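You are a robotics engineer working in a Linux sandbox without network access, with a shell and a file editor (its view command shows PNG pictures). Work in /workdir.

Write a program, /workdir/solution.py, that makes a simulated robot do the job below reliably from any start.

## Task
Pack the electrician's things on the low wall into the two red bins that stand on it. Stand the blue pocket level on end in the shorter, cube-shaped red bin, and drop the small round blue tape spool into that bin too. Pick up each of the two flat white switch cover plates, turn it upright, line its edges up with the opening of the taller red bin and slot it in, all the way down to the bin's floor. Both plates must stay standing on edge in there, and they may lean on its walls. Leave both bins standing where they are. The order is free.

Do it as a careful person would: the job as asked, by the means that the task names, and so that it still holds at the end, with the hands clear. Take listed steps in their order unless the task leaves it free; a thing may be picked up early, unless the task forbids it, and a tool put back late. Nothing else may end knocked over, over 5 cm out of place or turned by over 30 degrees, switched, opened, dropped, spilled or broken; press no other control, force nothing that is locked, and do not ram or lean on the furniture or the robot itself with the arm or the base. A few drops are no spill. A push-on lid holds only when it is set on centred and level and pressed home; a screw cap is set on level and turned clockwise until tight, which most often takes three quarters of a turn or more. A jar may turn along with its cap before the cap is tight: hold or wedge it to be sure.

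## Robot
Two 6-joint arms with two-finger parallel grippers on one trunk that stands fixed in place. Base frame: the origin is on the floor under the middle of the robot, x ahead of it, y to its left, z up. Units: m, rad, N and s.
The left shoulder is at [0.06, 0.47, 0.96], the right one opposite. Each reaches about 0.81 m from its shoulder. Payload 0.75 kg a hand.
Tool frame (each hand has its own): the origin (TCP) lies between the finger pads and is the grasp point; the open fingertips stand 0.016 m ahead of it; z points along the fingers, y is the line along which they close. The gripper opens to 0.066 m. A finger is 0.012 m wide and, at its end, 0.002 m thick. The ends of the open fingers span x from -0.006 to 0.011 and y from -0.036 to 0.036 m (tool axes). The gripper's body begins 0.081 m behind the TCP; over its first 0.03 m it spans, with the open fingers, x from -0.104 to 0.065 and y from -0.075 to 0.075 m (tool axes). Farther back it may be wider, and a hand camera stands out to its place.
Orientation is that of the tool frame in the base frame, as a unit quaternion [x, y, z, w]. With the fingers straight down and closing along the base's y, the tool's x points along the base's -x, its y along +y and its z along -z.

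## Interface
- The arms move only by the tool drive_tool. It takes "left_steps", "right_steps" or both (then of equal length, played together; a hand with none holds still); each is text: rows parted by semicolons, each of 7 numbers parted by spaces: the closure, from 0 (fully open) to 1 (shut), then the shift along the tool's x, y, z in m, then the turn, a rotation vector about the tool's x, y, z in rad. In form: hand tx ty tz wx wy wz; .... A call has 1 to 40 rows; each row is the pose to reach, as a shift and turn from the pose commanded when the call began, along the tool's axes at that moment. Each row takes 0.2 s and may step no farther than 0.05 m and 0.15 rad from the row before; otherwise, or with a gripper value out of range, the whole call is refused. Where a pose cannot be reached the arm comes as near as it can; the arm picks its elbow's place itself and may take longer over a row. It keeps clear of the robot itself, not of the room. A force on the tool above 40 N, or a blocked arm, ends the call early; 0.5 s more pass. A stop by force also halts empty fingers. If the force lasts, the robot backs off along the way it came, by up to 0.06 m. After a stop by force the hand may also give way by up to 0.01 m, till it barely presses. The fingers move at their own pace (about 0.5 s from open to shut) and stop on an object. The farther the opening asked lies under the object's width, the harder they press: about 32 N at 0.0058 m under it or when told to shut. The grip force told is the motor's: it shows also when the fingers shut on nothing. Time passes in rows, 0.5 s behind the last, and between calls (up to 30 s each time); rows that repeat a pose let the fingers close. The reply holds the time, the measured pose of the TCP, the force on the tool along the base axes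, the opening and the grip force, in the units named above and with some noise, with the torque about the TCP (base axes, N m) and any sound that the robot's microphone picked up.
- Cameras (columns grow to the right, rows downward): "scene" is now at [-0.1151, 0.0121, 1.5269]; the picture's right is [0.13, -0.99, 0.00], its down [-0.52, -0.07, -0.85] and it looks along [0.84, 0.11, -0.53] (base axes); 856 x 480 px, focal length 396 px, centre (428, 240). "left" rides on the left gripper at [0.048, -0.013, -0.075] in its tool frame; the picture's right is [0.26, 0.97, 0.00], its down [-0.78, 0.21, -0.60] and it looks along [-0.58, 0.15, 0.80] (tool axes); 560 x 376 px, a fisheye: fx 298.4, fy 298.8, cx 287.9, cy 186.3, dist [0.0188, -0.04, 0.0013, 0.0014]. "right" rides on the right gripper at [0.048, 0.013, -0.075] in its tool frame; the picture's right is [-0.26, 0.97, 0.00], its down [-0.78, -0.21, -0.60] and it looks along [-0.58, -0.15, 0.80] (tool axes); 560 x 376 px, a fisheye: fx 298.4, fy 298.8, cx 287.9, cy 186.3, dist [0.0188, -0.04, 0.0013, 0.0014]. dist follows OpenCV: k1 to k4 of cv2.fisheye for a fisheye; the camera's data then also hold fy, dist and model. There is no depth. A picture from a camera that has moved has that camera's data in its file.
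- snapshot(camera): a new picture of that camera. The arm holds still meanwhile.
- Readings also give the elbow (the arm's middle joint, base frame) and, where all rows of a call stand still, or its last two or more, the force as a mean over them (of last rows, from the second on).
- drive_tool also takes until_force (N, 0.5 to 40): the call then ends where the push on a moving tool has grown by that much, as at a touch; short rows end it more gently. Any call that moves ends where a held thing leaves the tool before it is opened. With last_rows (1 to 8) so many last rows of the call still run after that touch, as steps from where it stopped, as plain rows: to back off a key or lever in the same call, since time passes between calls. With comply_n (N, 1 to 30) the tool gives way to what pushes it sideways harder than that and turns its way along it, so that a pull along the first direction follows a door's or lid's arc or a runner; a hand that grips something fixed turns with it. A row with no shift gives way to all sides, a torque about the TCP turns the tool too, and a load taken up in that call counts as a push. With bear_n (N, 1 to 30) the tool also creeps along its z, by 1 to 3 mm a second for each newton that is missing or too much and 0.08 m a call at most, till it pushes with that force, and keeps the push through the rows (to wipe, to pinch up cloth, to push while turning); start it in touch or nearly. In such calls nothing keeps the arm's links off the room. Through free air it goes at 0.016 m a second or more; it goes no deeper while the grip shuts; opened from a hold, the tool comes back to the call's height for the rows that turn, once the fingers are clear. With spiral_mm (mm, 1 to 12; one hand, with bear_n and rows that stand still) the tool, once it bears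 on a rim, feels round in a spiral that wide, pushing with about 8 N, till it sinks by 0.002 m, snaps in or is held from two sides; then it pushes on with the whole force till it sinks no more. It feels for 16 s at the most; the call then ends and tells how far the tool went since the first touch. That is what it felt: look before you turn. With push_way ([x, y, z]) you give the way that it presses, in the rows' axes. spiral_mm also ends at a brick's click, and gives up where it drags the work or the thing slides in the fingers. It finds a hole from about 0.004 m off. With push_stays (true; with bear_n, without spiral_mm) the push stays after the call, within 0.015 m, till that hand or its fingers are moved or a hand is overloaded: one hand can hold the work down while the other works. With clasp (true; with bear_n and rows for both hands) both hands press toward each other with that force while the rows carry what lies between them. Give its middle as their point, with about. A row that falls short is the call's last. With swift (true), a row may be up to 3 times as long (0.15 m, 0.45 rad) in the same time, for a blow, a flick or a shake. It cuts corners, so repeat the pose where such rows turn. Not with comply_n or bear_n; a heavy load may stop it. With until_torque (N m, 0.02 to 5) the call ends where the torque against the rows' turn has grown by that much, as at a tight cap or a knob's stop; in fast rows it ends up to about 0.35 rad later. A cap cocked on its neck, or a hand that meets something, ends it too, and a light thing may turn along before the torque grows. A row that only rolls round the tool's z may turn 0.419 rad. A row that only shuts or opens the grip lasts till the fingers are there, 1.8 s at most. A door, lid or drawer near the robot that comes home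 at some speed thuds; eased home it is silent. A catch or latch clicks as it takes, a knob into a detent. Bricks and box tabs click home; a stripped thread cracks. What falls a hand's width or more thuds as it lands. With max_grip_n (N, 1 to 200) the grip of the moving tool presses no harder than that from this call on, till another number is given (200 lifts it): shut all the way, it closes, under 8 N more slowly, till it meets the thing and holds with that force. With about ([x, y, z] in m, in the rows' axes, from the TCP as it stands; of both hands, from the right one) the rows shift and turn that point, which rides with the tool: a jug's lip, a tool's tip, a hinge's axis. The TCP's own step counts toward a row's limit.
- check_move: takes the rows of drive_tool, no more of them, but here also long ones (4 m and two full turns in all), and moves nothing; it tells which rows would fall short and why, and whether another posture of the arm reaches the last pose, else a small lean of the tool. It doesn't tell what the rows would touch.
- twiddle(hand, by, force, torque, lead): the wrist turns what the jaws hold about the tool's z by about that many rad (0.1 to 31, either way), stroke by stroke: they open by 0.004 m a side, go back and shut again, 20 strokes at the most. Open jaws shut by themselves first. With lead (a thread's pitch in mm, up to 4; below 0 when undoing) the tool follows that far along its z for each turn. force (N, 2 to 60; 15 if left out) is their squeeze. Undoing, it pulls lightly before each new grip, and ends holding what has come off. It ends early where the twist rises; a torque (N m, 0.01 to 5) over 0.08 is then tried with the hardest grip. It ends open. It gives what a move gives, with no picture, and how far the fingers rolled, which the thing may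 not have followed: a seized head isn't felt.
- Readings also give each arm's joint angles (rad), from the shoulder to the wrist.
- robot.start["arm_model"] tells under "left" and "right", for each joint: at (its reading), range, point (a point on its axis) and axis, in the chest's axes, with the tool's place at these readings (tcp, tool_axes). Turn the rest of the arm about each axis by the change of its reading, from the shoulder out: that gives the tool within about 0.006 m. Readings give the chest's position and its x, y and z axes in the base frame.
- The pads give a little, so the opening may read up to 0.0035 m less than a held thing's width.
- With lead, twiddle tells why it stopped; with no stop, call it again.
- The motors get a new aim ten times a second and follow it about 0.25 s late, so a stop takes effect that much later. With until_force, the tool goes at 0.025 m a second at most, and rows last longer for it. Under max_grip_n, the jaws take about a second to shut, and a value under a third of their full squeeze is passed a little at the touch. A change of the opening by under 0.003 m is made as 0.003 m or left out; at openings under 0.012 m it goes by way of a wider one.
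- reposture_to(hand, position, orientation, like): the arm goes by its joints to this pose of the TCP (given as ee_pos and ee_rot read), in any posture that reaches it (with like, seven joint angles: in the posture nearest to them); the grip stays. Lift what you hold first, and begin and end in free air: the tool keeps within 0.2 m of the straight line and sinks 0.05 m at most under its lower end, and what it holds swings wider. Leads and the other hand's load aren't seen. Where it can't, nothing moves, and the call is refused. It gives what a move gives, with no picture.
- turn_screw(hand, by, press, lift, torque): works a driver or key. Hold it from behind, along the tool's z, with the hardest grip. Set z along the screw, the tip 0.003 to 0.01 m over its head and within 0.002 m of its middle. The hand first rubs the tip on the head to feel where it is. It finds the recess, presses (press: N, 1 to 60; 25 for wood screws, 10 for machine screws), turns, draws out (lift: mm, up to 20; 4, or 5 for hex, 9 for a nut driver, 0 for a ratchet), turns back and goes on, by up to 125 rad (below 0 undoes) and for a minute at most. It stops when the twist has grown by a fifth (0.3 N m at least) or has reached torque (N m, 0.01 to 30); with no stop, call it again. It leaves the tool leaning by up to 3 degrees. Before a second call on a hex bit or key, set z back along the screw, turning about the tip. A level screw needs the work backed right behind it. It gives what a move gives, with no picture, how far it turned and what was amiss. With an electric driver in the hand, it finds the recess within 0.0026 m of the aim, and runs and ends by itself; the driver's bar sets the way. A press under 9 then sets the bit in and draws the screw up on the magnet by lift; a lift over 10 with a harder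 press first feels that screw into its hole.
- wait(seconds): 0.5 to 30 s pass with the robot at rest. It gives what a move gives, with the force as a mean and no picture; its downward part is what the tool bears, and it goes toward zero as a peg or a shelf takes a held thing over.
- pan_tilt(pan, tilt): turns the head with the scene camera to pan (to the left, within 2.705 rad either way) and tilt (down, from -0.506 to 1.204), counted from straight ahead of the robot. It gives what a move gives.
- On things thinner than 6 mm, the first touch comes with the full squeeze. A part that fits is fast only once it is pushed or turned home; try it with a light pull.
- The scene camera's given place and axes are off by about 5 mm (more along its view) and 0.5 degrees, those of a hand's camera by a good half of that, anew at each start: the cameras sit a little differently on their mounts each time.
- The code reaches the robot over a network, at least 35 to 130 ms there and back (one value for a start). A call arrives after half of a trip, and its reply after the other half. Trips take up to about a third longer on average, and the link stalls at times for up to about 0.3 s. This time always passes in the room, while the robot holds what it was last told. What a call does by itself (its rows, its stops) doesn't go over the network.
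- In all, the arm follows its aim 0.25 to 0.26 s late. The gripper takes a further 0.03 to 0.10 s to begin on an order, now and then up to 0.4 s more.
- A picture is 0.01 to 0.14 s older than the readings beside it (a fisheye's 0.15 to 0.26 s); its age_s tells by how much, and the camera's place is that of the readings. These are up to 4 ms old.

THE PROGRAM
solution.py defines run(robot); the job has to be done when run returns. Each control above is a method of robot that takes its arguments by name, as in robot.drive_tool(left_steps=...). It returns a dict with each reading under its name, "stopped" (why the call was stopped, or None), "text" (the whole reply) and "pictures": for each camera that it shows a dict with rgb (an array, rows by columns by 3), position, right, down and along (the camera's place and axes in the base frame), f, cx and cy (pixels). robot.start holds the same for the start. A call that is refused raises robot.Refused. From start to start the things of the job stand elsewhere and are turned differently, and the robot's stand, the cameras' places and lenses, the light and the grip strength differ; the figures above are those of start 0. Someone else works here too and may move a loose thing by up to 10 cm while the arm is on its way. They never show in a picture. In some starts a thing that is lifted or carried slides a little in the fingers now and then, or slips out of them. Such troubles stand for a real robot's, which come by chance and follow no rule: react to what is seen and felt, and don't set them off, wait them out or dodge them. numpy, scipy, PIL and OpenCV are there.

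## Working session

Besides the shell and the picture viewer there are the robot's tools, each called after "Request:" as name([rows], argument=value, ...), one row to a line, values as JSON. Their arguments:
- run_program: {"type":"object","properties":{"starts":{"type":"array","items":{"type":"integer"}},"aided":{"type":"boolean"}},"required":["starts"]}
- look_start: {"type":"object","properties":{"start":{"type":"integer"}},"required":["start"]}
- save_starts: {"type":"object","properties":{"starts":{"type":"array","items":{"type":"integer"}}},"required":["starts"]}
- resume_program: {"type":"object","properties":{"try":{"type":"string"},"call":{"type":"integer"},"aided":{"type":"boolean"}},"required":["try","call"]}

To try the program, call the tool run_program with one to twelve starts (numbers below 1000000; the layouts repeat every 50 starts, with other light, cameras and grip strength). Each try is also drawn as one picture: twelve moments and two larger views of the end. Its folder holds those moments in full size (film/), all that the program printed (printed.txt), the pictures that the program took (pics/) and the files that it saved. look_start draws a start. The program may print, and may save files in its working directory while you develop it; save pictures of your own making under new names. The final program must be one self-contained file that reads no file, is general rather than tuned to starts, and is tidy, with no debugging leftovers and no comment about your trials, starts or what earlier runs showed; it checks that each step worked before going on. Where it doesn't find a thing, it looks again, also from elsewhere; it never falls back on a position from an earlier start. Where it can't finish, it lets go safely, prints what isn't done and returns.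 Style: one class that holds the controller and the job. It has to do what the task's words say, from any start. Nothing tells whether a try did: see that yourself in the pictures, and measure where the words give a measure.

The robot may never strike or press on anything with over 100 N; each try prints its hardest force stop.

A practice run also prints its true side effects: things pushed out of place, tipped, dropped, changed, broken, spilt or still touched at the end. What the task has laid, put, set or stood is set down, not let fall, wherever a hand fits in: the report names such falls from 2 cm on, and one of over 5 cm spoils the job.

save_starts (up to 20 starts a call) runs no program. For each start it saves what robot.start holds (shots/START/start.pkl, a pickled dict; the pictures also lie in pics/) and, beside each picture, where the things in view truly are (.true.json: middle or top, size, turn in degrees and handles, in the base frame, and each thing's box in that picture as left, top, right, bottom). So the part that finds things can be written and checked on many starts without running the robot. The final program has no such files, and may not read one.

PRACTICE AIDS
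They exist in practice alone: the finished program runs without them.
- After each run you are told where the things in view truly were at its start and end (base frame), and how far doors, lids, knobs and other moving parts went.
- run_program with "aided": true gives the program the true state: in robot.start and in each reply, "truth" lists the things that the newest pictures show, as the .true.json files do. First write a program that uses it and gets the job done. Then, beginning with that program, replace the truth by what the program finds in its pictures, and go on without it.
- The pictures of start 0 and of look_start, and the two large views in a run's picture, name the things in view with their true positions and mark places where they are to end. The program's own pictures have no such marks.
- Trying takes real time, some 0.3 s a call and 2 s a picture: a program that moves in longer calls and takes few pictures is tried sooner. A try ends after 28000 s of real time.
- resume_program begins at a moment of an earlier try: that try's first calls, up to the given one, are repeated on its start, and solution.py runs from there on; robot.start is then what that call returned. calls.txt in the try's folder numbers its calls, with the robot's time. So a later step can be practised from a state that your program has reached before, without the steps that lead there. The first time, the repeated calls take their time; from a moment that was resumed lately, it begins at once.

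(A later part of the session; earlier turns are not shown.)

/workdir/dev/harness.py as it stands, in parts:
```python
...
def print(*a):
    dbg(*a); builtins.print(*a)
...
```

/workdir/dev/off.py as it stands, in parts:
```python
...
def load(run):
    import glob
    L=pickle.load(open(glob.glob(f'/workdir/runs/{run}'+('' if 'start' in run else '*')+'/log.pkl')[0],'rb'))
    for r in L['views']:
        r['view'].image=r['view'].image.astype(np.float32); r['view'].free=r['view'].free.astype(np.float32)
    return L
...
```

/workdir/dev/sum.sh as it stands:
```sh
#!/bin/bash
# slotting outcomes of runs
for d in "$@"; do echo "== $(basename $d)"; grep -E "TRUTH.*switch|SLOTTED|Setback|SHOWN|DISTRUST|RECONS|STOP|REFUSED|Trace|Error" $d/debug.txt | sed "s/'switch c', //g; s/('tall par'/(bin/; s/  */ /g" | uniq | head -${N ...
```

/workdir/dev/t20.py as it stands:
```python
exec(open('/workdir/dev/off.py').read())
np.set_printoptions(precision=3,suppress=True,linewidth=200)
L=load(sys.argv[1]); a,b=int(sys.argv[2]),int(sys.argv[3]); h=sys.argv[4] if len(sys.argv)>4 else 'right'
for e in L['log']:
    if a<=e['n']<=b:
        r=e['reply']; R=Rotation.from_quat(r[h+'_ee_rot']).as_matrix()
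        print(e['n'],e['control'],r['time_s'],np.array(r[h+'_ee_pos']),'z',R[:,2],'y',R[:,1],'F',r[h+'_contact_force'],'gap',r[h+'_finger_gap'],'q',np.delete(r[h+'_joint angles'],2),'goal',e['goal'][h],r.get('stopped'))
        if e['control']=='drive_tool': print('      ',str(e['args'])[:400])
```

Request:
run_program(starts=[127,101,102,105,106,107,109,110,111,112], aided=true)

```text
start 127: the program ran to its end; ended at 439 s after 371 calls; force stops 0; side effects: none; picture: runs/027_start127/film.png
truly, at the start (base frame, m): pocket level middle [0.535, 0.306, 0.883], turned -83.0 degrees; thread tape spool middle [0.599, 0.137, 0.878], turned -150.0 degrees; switch cover plate middle [0.55, -0.23, 0.875], turned -90.0 degrees; switch cover plate middle [0.56, -0.347, 0.875], turned -90.0 degrees; bottle cap middle [0.575, -0.59, 1.162], turned -90.0 degrees; steel water bottle middle [0.575, -0.59, 0.997], turned -90.0 degrees; sealed wire nut pack middle [0.564, -0.476, 0.906], turned -100.0 degrees; tall parts bin middle [0.579, -0.007, 0.939], turned -128.0 degrees
truly, at the end (base frame, m): pocket level middle [0.583, 0.535, 0.961], turned 51.0 degrees; parts bin top [0.559, 0.514, 0.876], turned -95.0 degrees; thread tape spool middle [0.549, 0.504, 0.882], turned -85.0 degrees; switch cover plate middle [0.601, -0.025, 0.933], turned 142.0 degrees; bottle cap middle [0.575, -0.59, 1.162], turned -90.0 degrees; steel water bottle middle [0.575, -0.59, 0.997], turned -90.0 degrees; parts bin middle [0.559, 0.514, 0.919], turned -95.0 degrees; sealed wire nut pack middle [0.564, -0.476, 0.906], turned -100.0 degrees; shed door key middle [0.531, 0.719, 0.873], turned to -0.0 degrees (shut -22.0, open 22.0); key bunch middle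 [0.57, 0.657, 0.879], turned -90.0 degrees; brad box middle [0.575, -0.782, 0.939], turned -62.0 degrees; pin nail box middle [0.585, -0.7, 0.881], turned 10.0 degrees
truly, parts that move: shed door key turns from -22 (shut) to 22 (open) degrees: -0 at the start, -0 to -0 on the way, -0 at the end; front door key turns from -22 (shut) to 22 (open) degrees: 0 at the start, 0 to 0 on the way, 0 at the end; side door key turns from -22 (shut) to 22 (open) degrees: 0 at the start, 0 to 0 on the way, 0 at the end
calls 371 pictures 89 real 451 s sim 438.9

start 101: the program ran to its end; ended at 424 s after 354 calls; force stops 0; side effects: none; picture: runs/027_start101/film.png
truly, at the start (base frame, m): pocket level middle [0.556, 0.208, 0.883], turned -121.0 degrees; thread tape spool middle [0.59, -0.067, 0.878], turned 108.0 degrees; switch cover plate middle [0.557, -0.317, 0.875], turned -178.0 degrees; switch cover plate middle [0.56, -0.447, 0.875], turned -90.0 degrees; shed door key middle [0.531, 0.619, 0.873], turned to -0.0 degrees (shut -22.0, open 22.0); tall parts bin middle [0.573, -0.187, 0.939], turned 114.0 degrees; side door key middle [0.57, 0.639, 0.873], turned to 0.0 degrees (shut -22.0, open 22.0); key bunch middle [0.57, 0.557, 0.879], turned -90.0 degrees
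truly, at the end (base frame, m): pocket level middle [0.586, 0.387, 0.961], turned -39.0 degrees; parts bin top [0.555, 0.406, 0.876], turned 11.0 degrees; thread tape spool middle [0.542, 0.413, 0.882], turned 152.0 degrees; switch cover plate middle [0.549, -0.194, 0.932], turned -156.0 degrees; tall parts bin top [0.573, -0.187, 0.876], turned 114.0 degrees; bottle cap middle [0.575, -0.691, 1.162], turned -90.0 degrees; steel water bottle middle [0.575, -0.691, 0.997], turned -90.0 degrees; shed door key middle [0.531, 0.619, 0.873], turned to -0.0 degrees (shut -22.0, open 22.0); sealed wire nut pack middle [0.564, -0.576, 0.906], turned -100.0 degrees; parts bin middle [0.555, 0.406, 0.919], turned 11.0 degrees; key bunch middle [0.57, 0.557, 0.879], turned -90.0 degrees; side door key middle [0.57, 0.639, 0.873], turned to 0.0 degrees (shut -22.0, open 22.0)
truly, parts that move: shed door key turns from -22 (shut) to 22 (open) degrees: -0 at the start, -0 to -0 on the way, -0 at the end; side door key turns from -22 (shut) to 22 (open) degrees: 0 at the start, 0 to 0 on the way, 0 at the end; front door key turns from -22 (shut) to 22 (open) degrees: 0 at the start, 0 to 0 on the way, 0 at the end
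Setback: the spool isn't where it was
calls 354 pictures 77 real 417 s sim 424.1

start 102: the program ran to its end; ended at 373 s after 316 calls; force stops 0; side effects: none; picture: runs/027_start102/film.png
truly, at the start (base frame, m): pocket level middle [0.589, 0.236, 0.883], turned -106.0 degrees; thread tape spool middle [0.569, 0.048, 0.878], turned 177.0 degrees; switch cover plate middle [0.55, -0.33, 0.875], turned -90.0 degrees; tall parts bin top [0.561, -0.18, 0.876], turned -25.0 degrees; switch cover plate middle [0.56, -0.447, 0.875], turned -90.0 degrees; tall parts bin middle [0.561, -0.18, 0.939], turned -25.0 degrees
truly, at the end (base frame, m): pocket level middle [0.597, 0.396, 0.961], turned -42.0 degrees; parts bin top [0.57, 0.42, 0.876], turned -90.0 degrees; thread tape spool middle [0.562, 0.427, 0.882], turned -175.0 degrees; tall parts bin top [0.561, -0.181, 0.876], turned -25.0 degrees; switch cover plate middle [0.551, -0.19, 0.931], turned -115.0 degrees; bottle cap middle [0.575, -0.69, 1.162], turned -90.0 degrees; steel water bottle middle [0.575, -0.69, 0.997], turned -90.0 degrees; sealed wire nut pack middle [0.564, -0.576, 0.906], turned -100.0 degrees; shed door key middle [0.531, 0.619, 0.873], turned to -0.0 degrees (shut -22.0, open 22.0); parts bin middle [0.57, 0.42, 0.919], turned -90.0 degrees; key bunch middle [0.57, 0.557, 0.879], turned -90.0 degrees; side door key middle [0.57, 0.639, 0.873], turned to 0.0 degrees (shut -22.0, open 22.0)
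truly, parts that move: shed door key turns from -22 (shut) to 22 (open) degrees: -0 at the start, -0 to -0 on the way, -0 at the end; side door key turns from -22 (shut) to 22 (open) degrees: 0 at the start, 0 to 0 on the way, 0 at the end; front door key turns from -22 (shut) to 22 (open) degrees: 0 at the start, 0 to 0 on the way, 0 at the end
calls 316 pictures 73 real 362 s sim 372.9

start 105: the program ran to its end; ended at 427 s after 346 calls; force stops 0; side effects: none; picture: runs/027_start105/film.png
truly, at the start (base frame, m): pocket level middle [0.57, 0.271, 0.883], turned -86.0 degrees; thread tape spool middle [0.562, 0.087, 0.878], turned 61.0 degrees; switch cover plate middle [0.576, -0.325, 0.875], turned 169.0 degrees; switch cover plate middle [0.56, -0.447, 0.875], turned -90.0 degrees; tall parts bin middle [0.571, -0.123, 0.939], turned -64.0 degrees; parts bin middle [0.57, 0.42, 0.919], turned -90.0 degrees
truly, at the end (base frame, m): pocket level middle [0.598, 0.397, 0.961], turned 123.0 degrees; parts bin top [0.571, 0.42, 0.876], turned -90.0 degrees; thread tape spool middle [0.566, 0.429, 0.882], turned 97.0 degrees; switch cover plate middle [0.557, -0.098, 0.932], turned 116.0 degrees; tall parts bin top [0.568, -0.124, 0.876], turned -65.0 degrees; switch cover plate middle [0.578, -0.145, 0.93], turned -65.0 degrees; bottle cap middle [0.575, -0.69, 1.162], turned -90.0 degrees; steel water bottle middle [0.575, -0.69, 0.997], turned -90.0 degrees; sealed wire nut pack middle [0.564, -0.576, 0.906], turned -100.0 degrees; shed door key middle [0.531, 0.619, 0.873], turned to -0.0 degrees (shut -22.0, open 22.0); parts bin middle [0.571, 0.42, 0.919], turned -90.0 degrees; key bunch middle [0.57, 0.557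, 0.879], turned -90.0 degrees; side door key middle [0.57, 0.639, 0.873], turned to 0.0 degrees (shut -22.0, open 22.0)
truly, parts that move: shed door key turns from -22 (shut) to 22 (open) degrees: -0 at the start, -0 to -0 on the way, -0 at the end; side door key turns from -22 (shut) to 22 (open) degrees: 0 at the start, 0 to 0 on the way, 0 at the end; front door key turns from -22 (shut) to 22 (open) degrees: 0 at the start, 0 to 0 on the way, 0 at the end
Setback: the level isn't where it was
calls 346 pictures 74 real 421 s sim 426.9

start 106: the program ran to its end; ended at 362 s after 298 calls; force stops 0; side effects: none; picture: runs/027_start106/film.png
truly, at the start (base frame, m): pocket level middle [0.58, 0.259, 0.883], turned -92.0 degrees; thread tape spool middle [0.552, 0.081, 0.878], turned -26.0 degrees; switch cover plate middle [0.562, -0.302, 0.875], turned -1.0 degrees; switch cover plate middle [0.56, -0.447, 0.875], turned -90.0 degrees; tall parts bin middle [0.555, -0.097, 0.939], turned -111.0 degrees; parts bin middle [0.574, 0.427, 0.919], turned 84.0 degrees
truly, at the end (base frame, m): pocket level middle [0.598, 0.451, 0.961], turned 45.0 degrees; parts bin top [0.574, 0.427, 0.876], turned 84.0 degrees; thread tape spool middle [0.56, 0.414, 0.882], turned 52.0 degrees; bottle cap middle [0.575, -0.69, 1.162], turned -90.0 degrees; steel water bottle middle [0.575, -0.69, 0.997], turned -90.0 degrees; sealed wire nut pack middle [0.564, -0.576, 0.906], turned -100.0 degrees; shed door key middle [0.531, 0.619, 0.873], turned to -0.0 degrees (shut -22.0, open 22.0); parts bin middle [0.574, 0.427, 0.919], turned 84.0 degrees; key bunch middle [0.57, 0.557, 0.879], turned -90.0 degrees; side door key middle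 [0.57, 0.639, 0.873], turned to 0.0 degrees (shut -22.0, open 22.0)
truly, parts that move: shed door key turns from -22 (shut) to 22 (open) degrees: -0 at the start, -0 to -0 on the way, -0 at the end; side door key turns from -22 (shut) to 22 (open) degrees: 0 at the start, 0 to 0 on the way, 0 at the end; front door key turns from -22 (shut) to 22 (open) degrees: 0 at the start, 0 to 0 on the way, 0 at the end
Setback: the level has shifted
calls 298 pictures 65 real 323 s sim 361.7

start 107: the program ran to its end; ended at 345 s after 286 calls; force stops 0; side effects: none; picture: runs/027_start107/film.png
truly, at the start (base frame, m): pocket level middle [0.557, 0.135, 0.883], turned 55.0 degrees; thread tape spool middle [0.547, -0.023, 0.878], turned 6.0 degrees; switch cover plate middle [0.55, -0.33, 0.875], turned -90.0 degrees; switch cover plate middle [0.56, -0.447, 0.875], turned -90.0 degrees; tall parts bin middle [0.552, -0.171, 0.939], turned -82.0 degrees
truly, at the end (base frame, m): pocket level middle [0.602, 0.422, 0.961], turned 168.0 degrees; parts bin top [0.57, 0.437, 0.876], turned 109.0 degrees; thread tape spool middle [0.555, 0.446, 0.882], turned 35.0 degrees; tall parts bin top [0.552, -0.172, 0.876], turned -81.0 degrees; bottle cap middle [0.575, -0.691, 1.162], turned -90.0 degrees; steel water bottle middle [0.575, -0.691, 0.997], turned -90.0 degrees; sealed wire nut pack middle [0.564, -0.576, 0.906], turned -100.0 degrees; shed door key middle [0.531, 0.619, 0.873], turned to -0.0 degrees (shut -22.0, open 22.0); parts bin middle [0.57, 0.437, 0.919], turned 109.0 degrees; key bunch middle [0.57, 0.557, 0.879], turned -90.0 degrees; side door key middle [0.57, 0.639, 0.873], turned to 0.0 degrees (shut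 -22.0, open 22.0)
truly, parts that move: shed door key turns from -22 (shut) to 22 (open) degrees: -0 at the start, -0 to -0 on the way, -0 at the end; side door key turns from -22 (shut) to 22 (open) degrees: 0 at the start, 0 to 0 on the way, 0 at the end; front door key turns from -22 (shut) to 22 (open) degrees: 0 at the start, 0 to 0 on the way, 0 at the end
calls 286 pictures 65 real 340 s sim 345.0

start 109: the program ran to its end; ended at 416 s after 372 calls; force stops 0; side effects: torpedo on the floor; picture: runs/027_start109/film.png
truly, at the start (base frame, m): pocket level middle [0.589, 0.232, 0.883], turned -78.0 degrees; thread tape spool middle [0.545, -0.028, 0.878], turned 140.0 degrees; switch cover plate middle [0.559, -0.284, 0.875], turned -126.0 degrees; switch cover plate middle [0.568, -0.424, 0.875], turned -19.0 degrees; tall parts bin middle [0.572, -0.144, 0.939], turned -19.0 degrees; shed door key middle [0.531, 0.619, 0.873], turned to -0.0 degrees (shut -22.0, open 22.0); side door key middle [0.57, 0.639, 0.873], turned to 0.0 degrees (shut -22.0, open 22.0); key bunch middle [0.57, 0.557, 0.879], turned -90.0 degrees
truly, at the end (base frame, m): pocket level middle [0.273, 0.074, 0.011], turned -57.0 degrees; parts bin top [0.582, 0.431, 0.876], turned 82.0 degrees; thread tape spool middle [0.58, 0.431, 0.882], turned -179.0 degrees; tall parts bin top [0.572, -0.144, 0.876], turned -19.0 degrees; switch cover plate middle [0.573, -0.157, 0.93], turned 71.0 degrees; bottle cap middle [0.575, -0.69, 1.162], turned -90.0 degrees; steel water bottle middle [0.575, -0.69, 0.997], turned -90.0 degrees; shed door key middle [0.531, 0.619, 0.873], turned to -0.0 degrees (shut -22.0, open 22.0); sealed wire nut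 pack middle [0.564, -0.576, 0.906], turned -100.0 degrees; key bunch middle [0.57, 0.557, 0.879], turned -90.0 degrees; parts bin middle [0.582, 0.431, 0.919], turned 82.0 degrees; side door key middle [0.57, 0.639, 0.873], turned to 0.0 degrees (shut -22.0, open 22.0)
truly, parts that move: shed door key turns from -22 (shut) to 22 (open) degrees: -0 at the start, -0 to -0 on the way, -0 at the end; side door key turns from -22 (shut) to 22 (open) degrees: 0 at the start, 0 to 0 on the way, 0 at the end; front door key turns from -22 (shut) to 22 (open) degrees: 0 at the start, 0 to 0 on the way, 0 at the end
Setback: the left arm was stopped: stopped (left hand): the held thing left the tool; the commanded pose is now the measured one
Setback: the level isn't found
Setback: the level isn't found
Setback: the level isn't found
Setback: the level isn't found
Setback: the level isn't found
Setback: the level isn't found
Setback: the level isn't found
Setback: the level isn't found
Setback: the level isn't found
Not done: the level isn't packed.
calls 372 pictures 82 real 406 s sim 416.1

start 110: the program ran to its end; ended at 438 s after 356 calls; force stops 0; side effects: none; picture: runs/027_start110/film.png
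truly, at the start (base frame, m): pocket level middle [0.586, 0.26, 0.883], turned -78.0 degrees; thread tape spool middle [0.55, 0.095, 0.878], turned -77.0 degrees; switch cover plate middle [0.559, -0.317, 0.875], turned 148.0 degrees; switch cover plate middle [0.56, -0.447, 0.875], turned -90.0 degrees; tall parts bin middle [0.579, -0.154, 0.939], turned -95.0 degrees
truly, at the end (base frame, m): pocket level middle [0.606, 0.424, 0.961], turned -44.0 degrees; parts bin top [0.577, 0.44, 0.876], turned -170.0 degrees; thread tape spool middle [0.562, 0.447, 0.882], turned -71.0 degrees; switch cover plate middle [0.557, -0.155, 0.931], turned 177.0 degrees; tall parts bin top [0.578, -0.157, 0.876], turned -93.0 degrees; bottle cap middle [0.575, -0.691, 1.162], turned -90.0 degrees; steel water bottle middle [0.575, -0.691, 0.997], turned -90.0 degrees; sealed wire nut pack middle [0.564, -0.576, 0.906], turned -100.0 degrees; shed door key middle [0.531, 0.619, 0.873], turned to -0.0 degrees (shut -22.0, open 22.0); parts bin middle [0.577, 0.44, 0.919], turned -170.0 degrees; key bunch middle [0.57, 0.557, 0.879], turned -90.0 degrees; side door key middle [0.57, 0.639, 0.873], turned to 0.0 degrees (shut -22.0, open 22.0)
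truly, parts that move: shed door key turns from -22 (shut) to 22 (open) degrees: -0 at the start, -0 to -0 on the way, -0 at the end; side door key turns from -22 (shut) to 22 (open) degrees: 0 at the start, 0 to 0 on the way, 0 at the end; front door key turns from -22 (shut) to 22 (open) degrees: 0 at the start, 0 to 0 on the way, 0 at the end
Setback: the level isn't where it was
Setback: the level isn't where it was
Setback: the left arm was stopped: stopped in row 6 (left hand): the held thing left the tool; the commanded pose is now the measured one
calls 356 pictures 80 real 392 s sim 437.8

start 111: the program ran to its end; ended at 423 s after 359 calls; force stops 0; side effects: none; picture: runs/027_start111/film.png
truly, at the start (base frame, m): pocket level middle [0.575, 0.204, 0.883], turned 60.0 degrees; thread tape spool middle [0.577, 0.033, 0.878], turned 3.0 degrees; switch cover plate middle [0.55, -0.33, 0.875], turned -90.0 degrees; switch cover plate middle [0.56, -0.447, 0.875], turned -90.0 degrees; tall parts bin middle [0.58, -0.07, 0.939], turned -102.0 degrees; parts bin middle [0.557, 0.433, 0.919], turned -17.0 degrees
truly, at the end (base frame, m): pocket level middle [0.586, 0.453, 0.961], turned -131.0 degrees; parts bin top [0.557, 0.433, 0.876], turned -16.0 degrees; thread tape spool middle [0.546, 0.425, 0.882], turned 66.0 degrees; bottle cap middle [0.575, -0.691, 1.162], turned -90.0 degrees; steel water bottle middle [0.575, -0.691, 0.997], turned -90.0 degrees; sealed wire nut pack middle [0.564, -0.576, 0.906], turned -100.0 degrees; shed door key middle [0.531, 0.619, 0.873], turned to -0.0 degrees (shut -22.0, open 22.0); parts bin middle [0.557, 0.433, 0.919], turned -16.0 degrees; key bunch middle [0.57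, 0.557, 0.879], turned -90.0 degrees; side door key middle [0.57, 0.639, 0.873], turned to 0.0 degrees (shut -22.0, open 22.0)
truly, parts that move: shed door key turns from -22 (shut) to 22 (open) degrees: -0 at the start, -0 to -0 on the way, -0 at the end; side door key turns from -22 (shut) to 22 (open) degrees: 0 at the start, 0 to 0 on the way, 0 at the end; front door key turns from -22 (shut) to 22 (open) degrees: 0 at the start, 0 to 0 on the way, 0 at the end
Setback: the left arm was stopped: stopped (left hand): the held thing left the tool; the commanded pose is now the measured one
calls 359 pictures 86 real 410 s sim 423.4

start 112: the program ran to its end; ended at 385 s after 317 calls; force stops 0; side effects: none; picture: runs/027_start112/film.png
truly, at the start (base frame, m): pocket level middle [0.573, 0.269, 0.883], turned -59.0 degrees; thread tape spool middle [0.583, 0.106, 0.878], turned -150.0 degrees; switch cover plate middle [0.55, -0.33, 0.875], turned -90.0 degrees; switch cover plate middle [0.56, -0.447, 0.875], turned -90.0 degrees; tall parts bin middle [0.569, -0.069, 0.939], turned -57.0 degrees
truly, at the end (base frame, m): pocket level middle [0.612, 0.421, 0.961], turned 134.0 degrees; parts bin top [0.582, 0.434, 0.876], turned -166.0 degrees; thread tape spool middle [0.564, 0.443, 0.882], turned -120.0 degrees; tall parts bin top [0.57, -0.068, 0.876], turned -58.0 degrees; bottle cap middle [0.575, -0.69, 1.162], turned -90.0 degrees; steel water bottle middle [0.575, -0.69, 0.997], turned -90.0 degrees; sealed wire nut pack middle [0.564, -0.576, 0.906], turned -100.0 degrees; shed door key middle [0.531, 0.619, 0.873], turned to -0.0 degrees (shut -22.0, open 22.0); key bunch middle [0.57, 0.557, 0.879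], turned -90.0 degrees; parts bin middle [0.582, 0.434, 0.919], turned -166.0 degrees; side door key middle [0.57, 0.639, 0.873], turned to 0.0 degrees (shut -22.0, open 22.0)
truly, parts that move: shed door key turns from -22 (shut) to 22 (open) degrees: -0 at the start, -0 to -0 on the way, -0 at the end; side door key turns from -22 (shut) to 22 (open) degrees: 0 at the start, 0 to 0 on the way, 0 at the end; front door key turns from -22 (shut) to 22 (open) degrees: 0 at the start, 0 to 0 on the way, 0 at the end
calls 317 pictures 73 real 366 s sim 384.6
```

```bash
cd /workdir/dev; W=170 ./sum.sh ../runs/027_start* | grep -v "isn't found" | grep -v TRUTH; sed -n 1,32p ../runs/027_start109/debug.txt | cut -c1-230; python t20.py 027_start109 25 50 left | cut -c1-170
```

```text
== 027_start101
 RECONSIDER v23 spool 0.00/0.00/106 False moved 0 mm 0°
Setback: the spool isn't where it was
 SLOTTED second plate planned [180. -2. -10.] est [ 1. 25. -8.] lean 13 true [ 3. 25. -7.]
 SLOTTED first plate planned [180. 2. -8.] est [ 0. 19. -8.] lean 13 true [ 3. 25. -7.] [ 2. 19. -7.]
== 027_start102
 SLOTTED second plate planned [180. -2. -6.] est [ 1. 20. -9.] lean 18 true [ 6. 18. -8.]
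 SLOTTED first plate planned [180. 6. -6.] est [ 1. 16. -11.] lean 22 true [ 7. 19. -8.] [ 5. 12. -8.]
== 027_start105
 RECONSIDER v6 level 0.58/0.44/160 False moved 0 mm 0°
Setback: the level isn't where it was
 SHOWN v36 0.92/0.89/30
 RECONSIDER v42 tall bin 0.38/0.11/61 True moved 3 mm 0°
 SLOTTED second plate planned [270. 7. 6.] est [28. -0. -8.] lean 14 true [28. -1. -7.]
 RECONSIDER v44 first plate 0.73/0.08/117 True moved 5 mm 0°
 RECONSIDER v62 first plate 0.67/0.45/35 True moved 7 mm 1°
 SHOWN v69 0.97/0.96/31
 SLOTTED first plate planned [270. -1. -5.] est [-23. 0. -10.] lean 20 true [28. -1. -7.] [-23. 0. -9.]
== 027_start106
 RECONSIDER v7 level 0.00/0.00/140 True moved 31 mm 1°
Setback: the level has shifted
 SLOTTED second plate planned [0. 2. 6.] est [ -1. 18. -10.] lean 19 true [ -4. 16. -10.]
 SLOTTED first plate planned [ 0. -10. 6.] est [ -1. 12. -10.] lean 20 true [-4. 16. -9.] [-1. 9. -9.]
== 027_start107
 RECONSIDER v9 level 0.44/0.33/112 True moved 13 mm 11°
 SLOTTED second plate planned [0. 2. 6.] est [ 1. 22. -9.] lean 15 true [ 1. 22. -7.]
 SLOTTED first plate planned [ 0. -6. 6.] est [ 0. 13. -10.] lean 19 true [ 1. 22. -8.] [-1. 13. -8.]
== 027_start109
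 STOP 34 stopped (left hand): the held thing left the tool; the commanded pose is now the measured one
Setback: the left arm was stopped: stopped (left hand): the held thing left the tool; the commanded pose is now the measured one
 SHOWN v49 0.94/0.93/31
 SLOTTED first plate planned [180. -2. -6.] est [-1. 20. -9.] lean 18 true [-6. 19. -8.]
 SHOWN v65 0.95/0.93/30
 SLOTTED second plate planned [180. 10. -6.] est [ -1. 12. -10.] lean 20 true [-6. 19. -8.] [-5. 12. -9.]
== 027_start110
 RECONSIDER v6 level 0.00/0.00/136 False moved 0 mm 0°
Setback: the level isn't where it was
 RECONSIDER v9 level 0.79/0.33/150 False moved 0 mm 0°
Setback: the level isn't where it was
 DISTRUST left
 STOP 66 stopped in row 6 (left hand): the held thing left the tool; the commanded pose is now the measured one
Setback: the left arm was stopped: stopped in row 6 (left hand): the held thing left the tool; the commanded pose is now the measured one
 RECONSIDER v23 level 0.74/0.27/82 True moved 9 mm 5°
 SLOTTED second plate planned [0. 2. 6.] est [ 0. 20. -9.] lean 18 true [ 1. 21. -8.]
 SLOTTED first plate planned [ 0. -10. 6.] est [ 0. 11. -10.] lean 21 true [ 1. 21. -8.] [ 1. 11. -9.]
== 027_start111
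 STOP 82 stopped (left hand): the held thing left the tool; the commanded pose is now the measured one
Setback: the left arm was stopped: stopped (left hand): the held thing left the tool; the commanded pose is now the measured one
 SLOTTED second plate planned [0. 2. 6.] est [ 1. 22. -9.] lean 15 true [ 4. 24. -7.]
 SLOTTED first plate planned [ 0. -8. 5.] est [ 1. 13. -10.] lean 19 true [ 4. 24. -7.] [ 1. 12. -8.]
== 027_start112
 RECONSIDER v10 level 0.71/0.58/87 False moved 0 mm 0°
 RECONSIDER v13 level 0.86/0.55/64 False moved 0 mm 0°
 SLOTTED second plate planned [270. 7. 6.] est [25. -0. -9.] lean 18 true [24. -1. -8.]
 SLOTTED first plate planned [270. -3. 6.] est [ 18. -0. -10.] lean 19 true [25. -0. -8.] [17. -0. -8.]
== 027_start127
 SLOTTED second plate planned [ 0. -2. -8.] est [ 0. -27. -7.] lean 10 true [ -1. -27. -6.]
 SLOTTED first plate planned [ 0. -8. 5.] est [ -1. 15. -11.] lean 23 true [ -1. -28. -6.] [ -2. 12. -11.]
 v03 c10 scene sur 7 wall 0.97/42; tall 0.82/57; cube 0.91/48 (2,6,0,1°); leve 0.74/46 (4,5,-0,0°); spoo 0.86/24 (6,5,0,0°); firs 0.82/36 (3,6,-0,0°); seco 0.62/31 (2,6,-0,-0°);
   c11 gap 0.066 -> 0.0660
 v04 c14 left sur 5 wall 0.99/54; cube 0.87/131 (3,5,0,0°); leve 0.65/38 (4,4,-0,1°);
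 v05 c17 left sur 4 cube 0.94/128 (4,5,0,1°); leve 0.76/80 (5,4,-0,0°);
  PLAN level 0.4s ('cl 0.0142', array([ 0.28,  0.66,  0.96,  0.19,  1.42, -1.12]), '', '')
 v06 c22 left sur 5 tall 0.96/63 (4,4,1,2°); leve 0.86/137 (4,4,-0,0°); spoo 0.58/18 (6,3,0,0°);
 v07 c25 left sur 1 tall 0.98/34 (4,4,1,2°); leve 0.84/135 (3,4,-0,0°); spoo 0.12/18 (6,3,0,0°);
 v08 c28 left sur 1 tall 0.98/28 (4,4,0,2°); leve 0.84/133 (3,4,-0,0°); spoo 0.12/19 (6,3,0,0°);
   c29 gap 0.000 -> 0.0312
 v09 c32 left sur 0 leve 0.95/76 (3,4,-0,-0°);
  PLAN cube bin 0.0s ('cl 0.0142', array([-0.01,  0.03,  1.89,  2.06,  0.2 ,  1.01]), '', '')
   ROUTE [(592, 237, 918), (596, 280, 1009), (601, 323, 1043), (605, 367, 1065), (609, 410, 1077), (614, 453, 1070)]
   STOP 34 stopped (left hand): the held thing left the tool; the commanded pose is now the measured one
   SOUND 34 ['heard: thud']
Setback: the left arm was stopped: stopped (left hand): the held thing left the tool; the commanded pose is now the measured one
   SOUND 35 ['heard: thud']
   c36 gap 0.066 -> 0.0660
 v10 c40 scene sur 1 wall 0.97/42; tall 0.84/57; cube 0.93/48 (3,6,0,1°); spoo 0.85/24 (6,3,0,0°); firs 0.82/36 (3,3,-0,0°); seco 0.62/31 (3,3,-0,-0°);
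 v11 c43 scene sur 4 wall 0.96/41; tall 0.84/56; cube 0.92/48 (3,3,0,1°); spoo 0.87/24 (6,0,0,0°); firs 0.81/36 (4,-0,-0,0°); seco 0.67/30 (3,-1,-0,-0°);
 v12 c46 scene sur 2 wall 0.98/41; tall 0.88/57; cube 0.93/47 (3,2,0,0°); spoo 0.87/24 (6,-1,0,0°); firs 0.77/36 (3,-1,-0,0°); seco 0.57/31 (3,-2,-0,-0°);
 v13 c49 scene sur 1 wall 0.96/41; tall 0.75/56; cube 0.92/48 (3,1,0,0°); spoo 0.86/24 (6,-1,0,0°); firs 0.79/36 (3,-1,-0,0°); seco 0.61/31 (3,-2,-0,-0°);
 v14 c53 left sur 1 wall 0.99/41; cube 0.87/140 (3,2,0,0°);
 v15 c57 left sur 2 cube 0.96/112 (3,1,0,0°);
 v16 c60 left sur 5 tall 0.92/41 (4,-1,1,1°); cube 0.96/5 (3,1,0,0°); spoo 0.94/48 (5,-1,0,0°);
 v17 c66 right sur 9 wall 0.98/27; tall 0.86/60 (3,-1,1,0°); firs 0.90/92 (3,-2,-0,-0°); seco 0.97/81 (2,-2,-0,-0°);
 v18 c69 right sur 9 wall 0.99/35; tall 0.86/114 (3,-2,1,0°); spoo 0.89/21 (3,-1,0,0°); firs 0.91/110 (3,-2,-0,-0°); seco 0.96/9 (2,-2,-0,0°);
 v19 c72 right sur 1 tall 0.96/106 (2,-2,1,0°); cube 0.92/69 (3,0,0,0°); spoo 0.96/50 (3,-1,0,0°); firs 0.99/21 (3,-2,-0,-0°);
Setback: the level isn't found
 v20 c79 scene sur 1 wall 0.96/41; tall 0.78/56; cube 0.94/48 (3,0,0,0°); spoo 0.73/24 (4,-1,0,0°); firs 0.80/36 (3,-2,-0,-0°); seco 0.56/31 (2,-2,-0,-0°);
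 v21 c82 scene sur 1 wall 0.97/41; tall 0.88/58; cube 0.92/48 (3,1,0,0°); spoo 0.74/24 (4,-1,0,0°); firs 0.80/36 (3,-2,-0,-0°); seco 0.67/30 (2,-2,-0,-0°);
 v22 c85 scene sur 1 wall 0.99/41; tall 0.79/58; cube 0.96/47 (3,1,0,0°); spoo 0.77/24 (4,-1,0,0°); firs 0.76/36 (3,-2,-0,-0°); seco 0.58/31 (2,-3,-0,-0°);
 v23 c88 scene sur 1 wall 0.95/41; tall 0.84/57; cube 0.91/48 (3,1,0,0°); spoo 0.81/24 (5,-1,0,0°); firs 0.79/36 (3,-2,-0,-0°); seco 0.61/31 (2,-3,-0,-0°);
26 drive_tool 29.5 [0.581 0.267 0.895] z [ 0.05  -0.22  -0.974] y [0.983 0.184 0.009] F [4.8, 0.0, 6.2] gap 0.066 q [ 0.302  0.714  1.054  0.204  1.265 -1.136] goal [ 0.3
       {'left_steps': '0.00000 -0.00008 -0.00003 0.00205 -0.00001 -0.00014 0.00026; 0.00000 -0.00027 -0.00009 0.00682 -0.00002 -0.00048 0.00087; 0.00000 -0.00053 -0.00017
27 wait 30.5 [0.581 0.266 0.894] z [ 0.048 -0.219 -0.975] y [0.983 0.184 0.008] F [0.5, -0.2, 6.0] gap 0.066 q [ 0.304  0.714  1.054  0.204  1.265 -1.136] goal [ 0.305  0
29 drive_tool 32.0 [0.581 0.267 0.893] z [ 0.047 -0.217 -0.975] y [0.983 0.182 0.006] F [-18.9, 7.6, 0.7] gap 0.0312 q [ 0.304  0.717  1.052  0.202  1.267 -1.136] goal [ 
       {'left_steps': '1.00000 0.00000 0.00000 0.00000 0.00000 0.00000 0.00000; 1.00000 0.00000 0.00000 0.00000 0.00000 0.00000 0.00000; 1.00000 0.00000 0.00000 0.00000 0
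30 drive_tool 33.8 [0.58  0.267 0.924] z [ 0.034 -0.209 -0.977] y [ 0.982  0.186 -0.006] F [-0.9, 0.8, -9.8] gap 0.0312 q [ 0.305  0.702  0.974  0.194  1.374 -1.108] goal
       {'left_steps': '1.00000 -0.00766 0.00285 -0.02699 -0.03598 -0.01999 -0.00033; 1.00000 -0.00780 0.00333 -0.03327 -0.03935 -0.01471 0.00105; 1.00000 -0.00949 0.00330
31 wait 34.8 [0.58  0.267 0.925] z [ 0.035 -0.21  -0.977] y [ 0.983  0.184 -0.004] F [-0.8, -0.1, -10.0] gap 0.0312 q [ 0.305  0.7    0.972  0.194  1.374 -1.108] goal [ 0
33 reposture_to 36.9 [0.565 0.299 1.003] z [ 0.225 -0.518 -0.825] y [ 0.65   0.71  -0.269] F [22.5, -3.8, 2.7] gap 0.0331 q [ 0.145  0.386  1.344  0.557  1.131 -0.689] go
34 reposture_to 37.5 [0.565 0.299 1.005] z [ 0.23  -0.527 -0.818] y [ 0.643  0.713 -0.279] F [1.4, 0.4, -0.1] gap 0.0 q [ 0.141  0.382  1.346  0.571  1.129 -0.686] goal [
35 wait 39.1 [0.565 0.299 1.005] z [ 0.23  -0.525 -0.819] y [ 0.644  0.713 -0.276] F [7.6, -0.5, 3.7] gap 0.0 q [ 0.143  0.382  1.347  0.571  1.129 -0.689] goal [ 0.142  
36 drive_tool 40.6 [0.564 0.299 1.004] z [ 0.23  -0.519 -0.823] y [ 0.647  0.714 -0.269] F [-1.4, -0.2, 0.0] gap 0.066 q [ 0.145  0.382  1.347  0.56   1.127 -0.688] goal 
       {'left_steps': '0.00000 0.00000 0.00000 0.00000 0.00000 0.00000 0.00000; 0.00000 0.00000 0.00000 0.00000 0.00000 0.00000 0.00000; 0.00000 0.00000 0.00000 0.00000 0
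37 reposture_to 42.3 [0.27  0.551 1.161] z [-0.02   0.03  -0.999] y [0.008 1.    0.03 ] F [11.1, 3.0, 8.8] gap 0.066 q [-0.337 -0.379  1.611 -0.037  1.922 -0.358] goal [-
38 pan_tilt 43.3 [0.269 0.551 1.161] z [-0.022  0.03  -0.999] y [0.006 1.    0.03 ] F [11.1, 2.3, 8.2] gap 0.066 q [-0.339 -0.38   1.613 -0.038  1.922 -0.358] goal [-0.34
39 wait 44.3 [0.269 0.551 1.161] z [-0.024  0.03  -0.999] y [0.006 1.    0.03 ] F [10.9, 2.7, 8.0] gap 0.066 q [-0.339 -0.38   1.613 -0.038  1.922 -0.358] goal [-0.34  -0
41 pan_tilt 46.2 [0.269 0.551 1.161] z [-0.024  0.03  -0.999] y [0.006 1.    0.03 ] F [9.5, 2.7, 6.7] gap 0.066 q [-0.339 -0.382  1.614 -0.038  1.923 -0.358] goal [-0.34 
42 wait 47.3 [0.268 0.551 1.161] z [-0.024  0.03  -0.999] y [0.004 1.    0.03 ] F [8.7, 2.8, 5.5] gap 0.066 q [-0.339 -0.382  1.614 -0.04   1.923 -0.358] goal [-0.34  -0.
44 pan_tilt 49.4 [0.268 0.551 1.161] z [-0.026  0.03  -0.999] y [0.004 1.    0.03 ] F [9.7, 1.3, 5.3] gap 0.066 q [-0.339 -0.382  1.616 -0.04   1.923 -0.358] goal [-0.34 
45 wait 50.5 [0.268 0.551 1.16 ] z [-0.026  0.03  -0.999] y [0.004 1.    0.03 ] F [8.3, 1.9, 4.8] gap 0.066 q [-0.34  -0.382  1.616 -0.04   1.923 -0.358] goal [-0.34  -0.
47 pan_tilt 52.4 [0.268 0.551 1.16 ] z [-0.026  0.03  -0.999] y [0.004 1.    0.03 ] F [8.2, 1.9, 4.5] gap 0.066 q [-0.34  -0.384  1.616 -0.04   1.923 -0.358] goal [-0.34 
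48 wait 53.4 [0.268 0.551 1.16 ] z [-0.026  0.03  -0.999] y [0.004 1.    0.03 ] F [7.3, 1.7, 3.8] gap 0.066 q [-0.34  -0.384  1.616 -0.04   1.923 -0.358] goal [-0.34  -0.
50 pan_tilt 55.2 [0.268 0.551 1.16 ] z [-0.026  0.03  -0.999] y [0.004 1.    0.03 ] F [7.4, 1.7, 4.1] gap 0.066 q [-0.34  -0.384  1.618 -0.04   1.923 -0.358] goal [-0.34 
```

View /workdir/runs/027_start109/film.png

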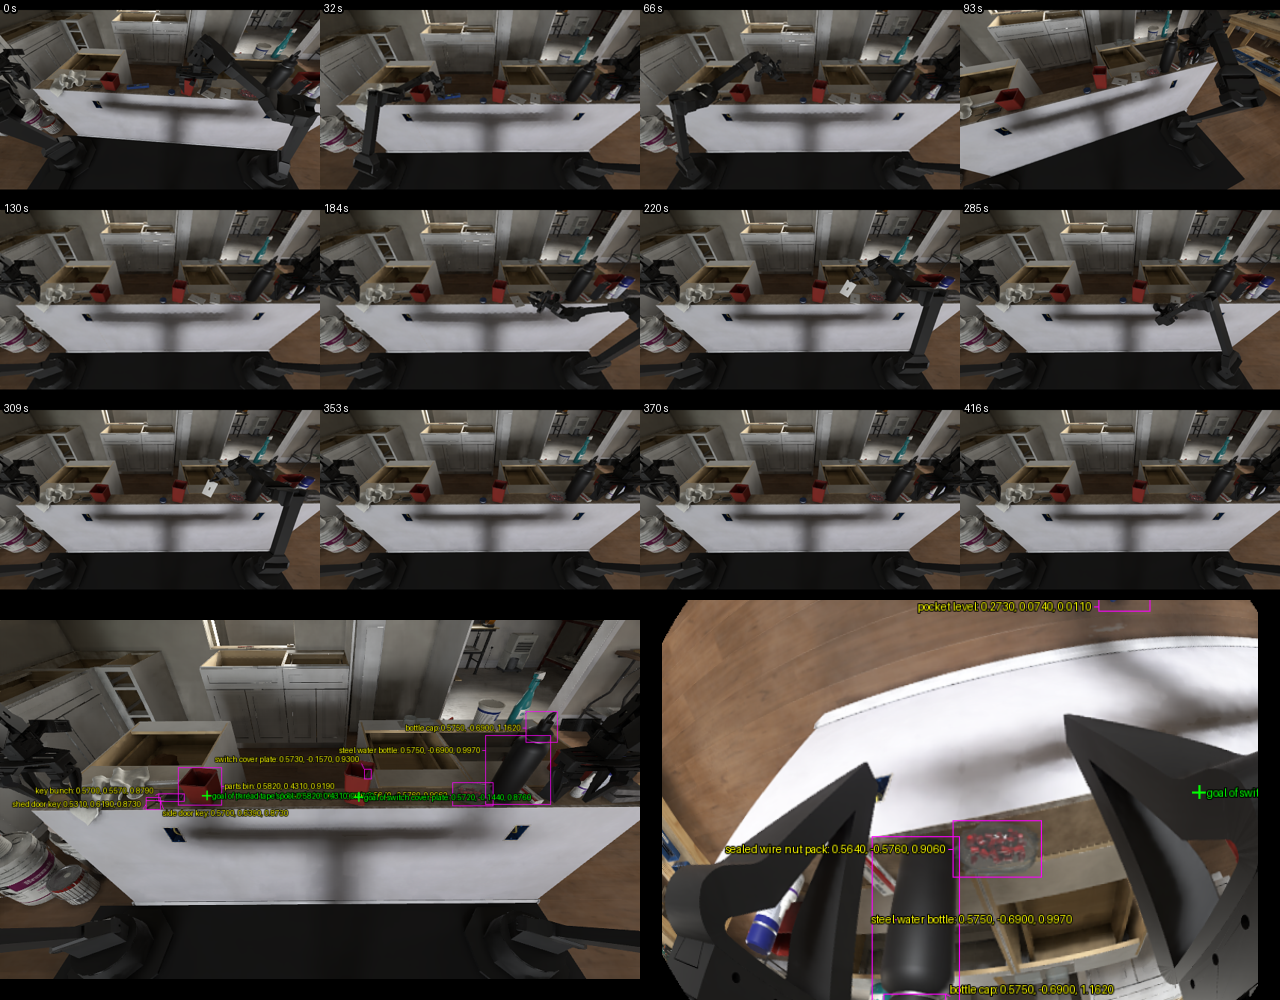

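```bash
cd /workdir/dev; cat > t46.py <<'E'
exec(open('off.py').read())
import glob,os,re
tot=0
for d in sorted(glob.glob('/workdir/runs/0*_start*')):
    if not os.path.exists(d+'/debug.txt') or int(os.path.basename(d)[:3])<12: continue
    txt=open(d+'/debug.txt').read(); tot+=1
    m=re.findall(r'STOP (\d+) stopped.*?\((\w+) hand\): the held thing left',txt)
    if not m: continue
    L=pickle.load(open(d+'/log.pkl','rb'))
    for n,h in m:
        e=[x for x in L['log'] if x['n']==int(n)][0]
        prev=[x for x in L['log'] if x['n']<int(n) and x['reply'].get(h+'_finger_gap',0)>0.002][-1]
        g=prev['reply'][h+'_finger_gap']
        print(os.path.basename(d),n,h,e['control'],'gap %.3f'%g,'tcp z %.3f'%e['reply'][h+'_ee_pos'][2],'NOTDONE' if 'Not done' in txt else '')
print(tot)
E
python t46.py
```

```text
021_start7 28 left drive_tool gap 0.032 tcp z 0.934 
023_start22 31 left reposture_to gap 0.031 tcp z 0.997 
023_start22 123 left drive_tool gap 0.066 tcp z 0.894 
023_start23 32 left reposture_to gap 0.032 tcp z 0.986 
023_start27 31 left reposture_to gap 0.031 tcp z 0.982 
025_start22 29 left drive_tool gap 0.031 tcp z 0.925 
025_start22 55 left reposture_to gap 0.031 tcp z 0.978 
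025_start29 83 left reposture_to gap 0.040 tcp z 0.995 NOTDONE
026_start29 30 left drive_tool gap 0.031 tcp z 0.929 
027_start109 34 left reposture_to gap 0.033 tcp z 1.005 NOTDONE
027_start110 66 left drive_tool gap 0.031 tcp z 0.931 
027_start111 82 left reposture_to gap 0.050 tcp z 0.942 
58
```

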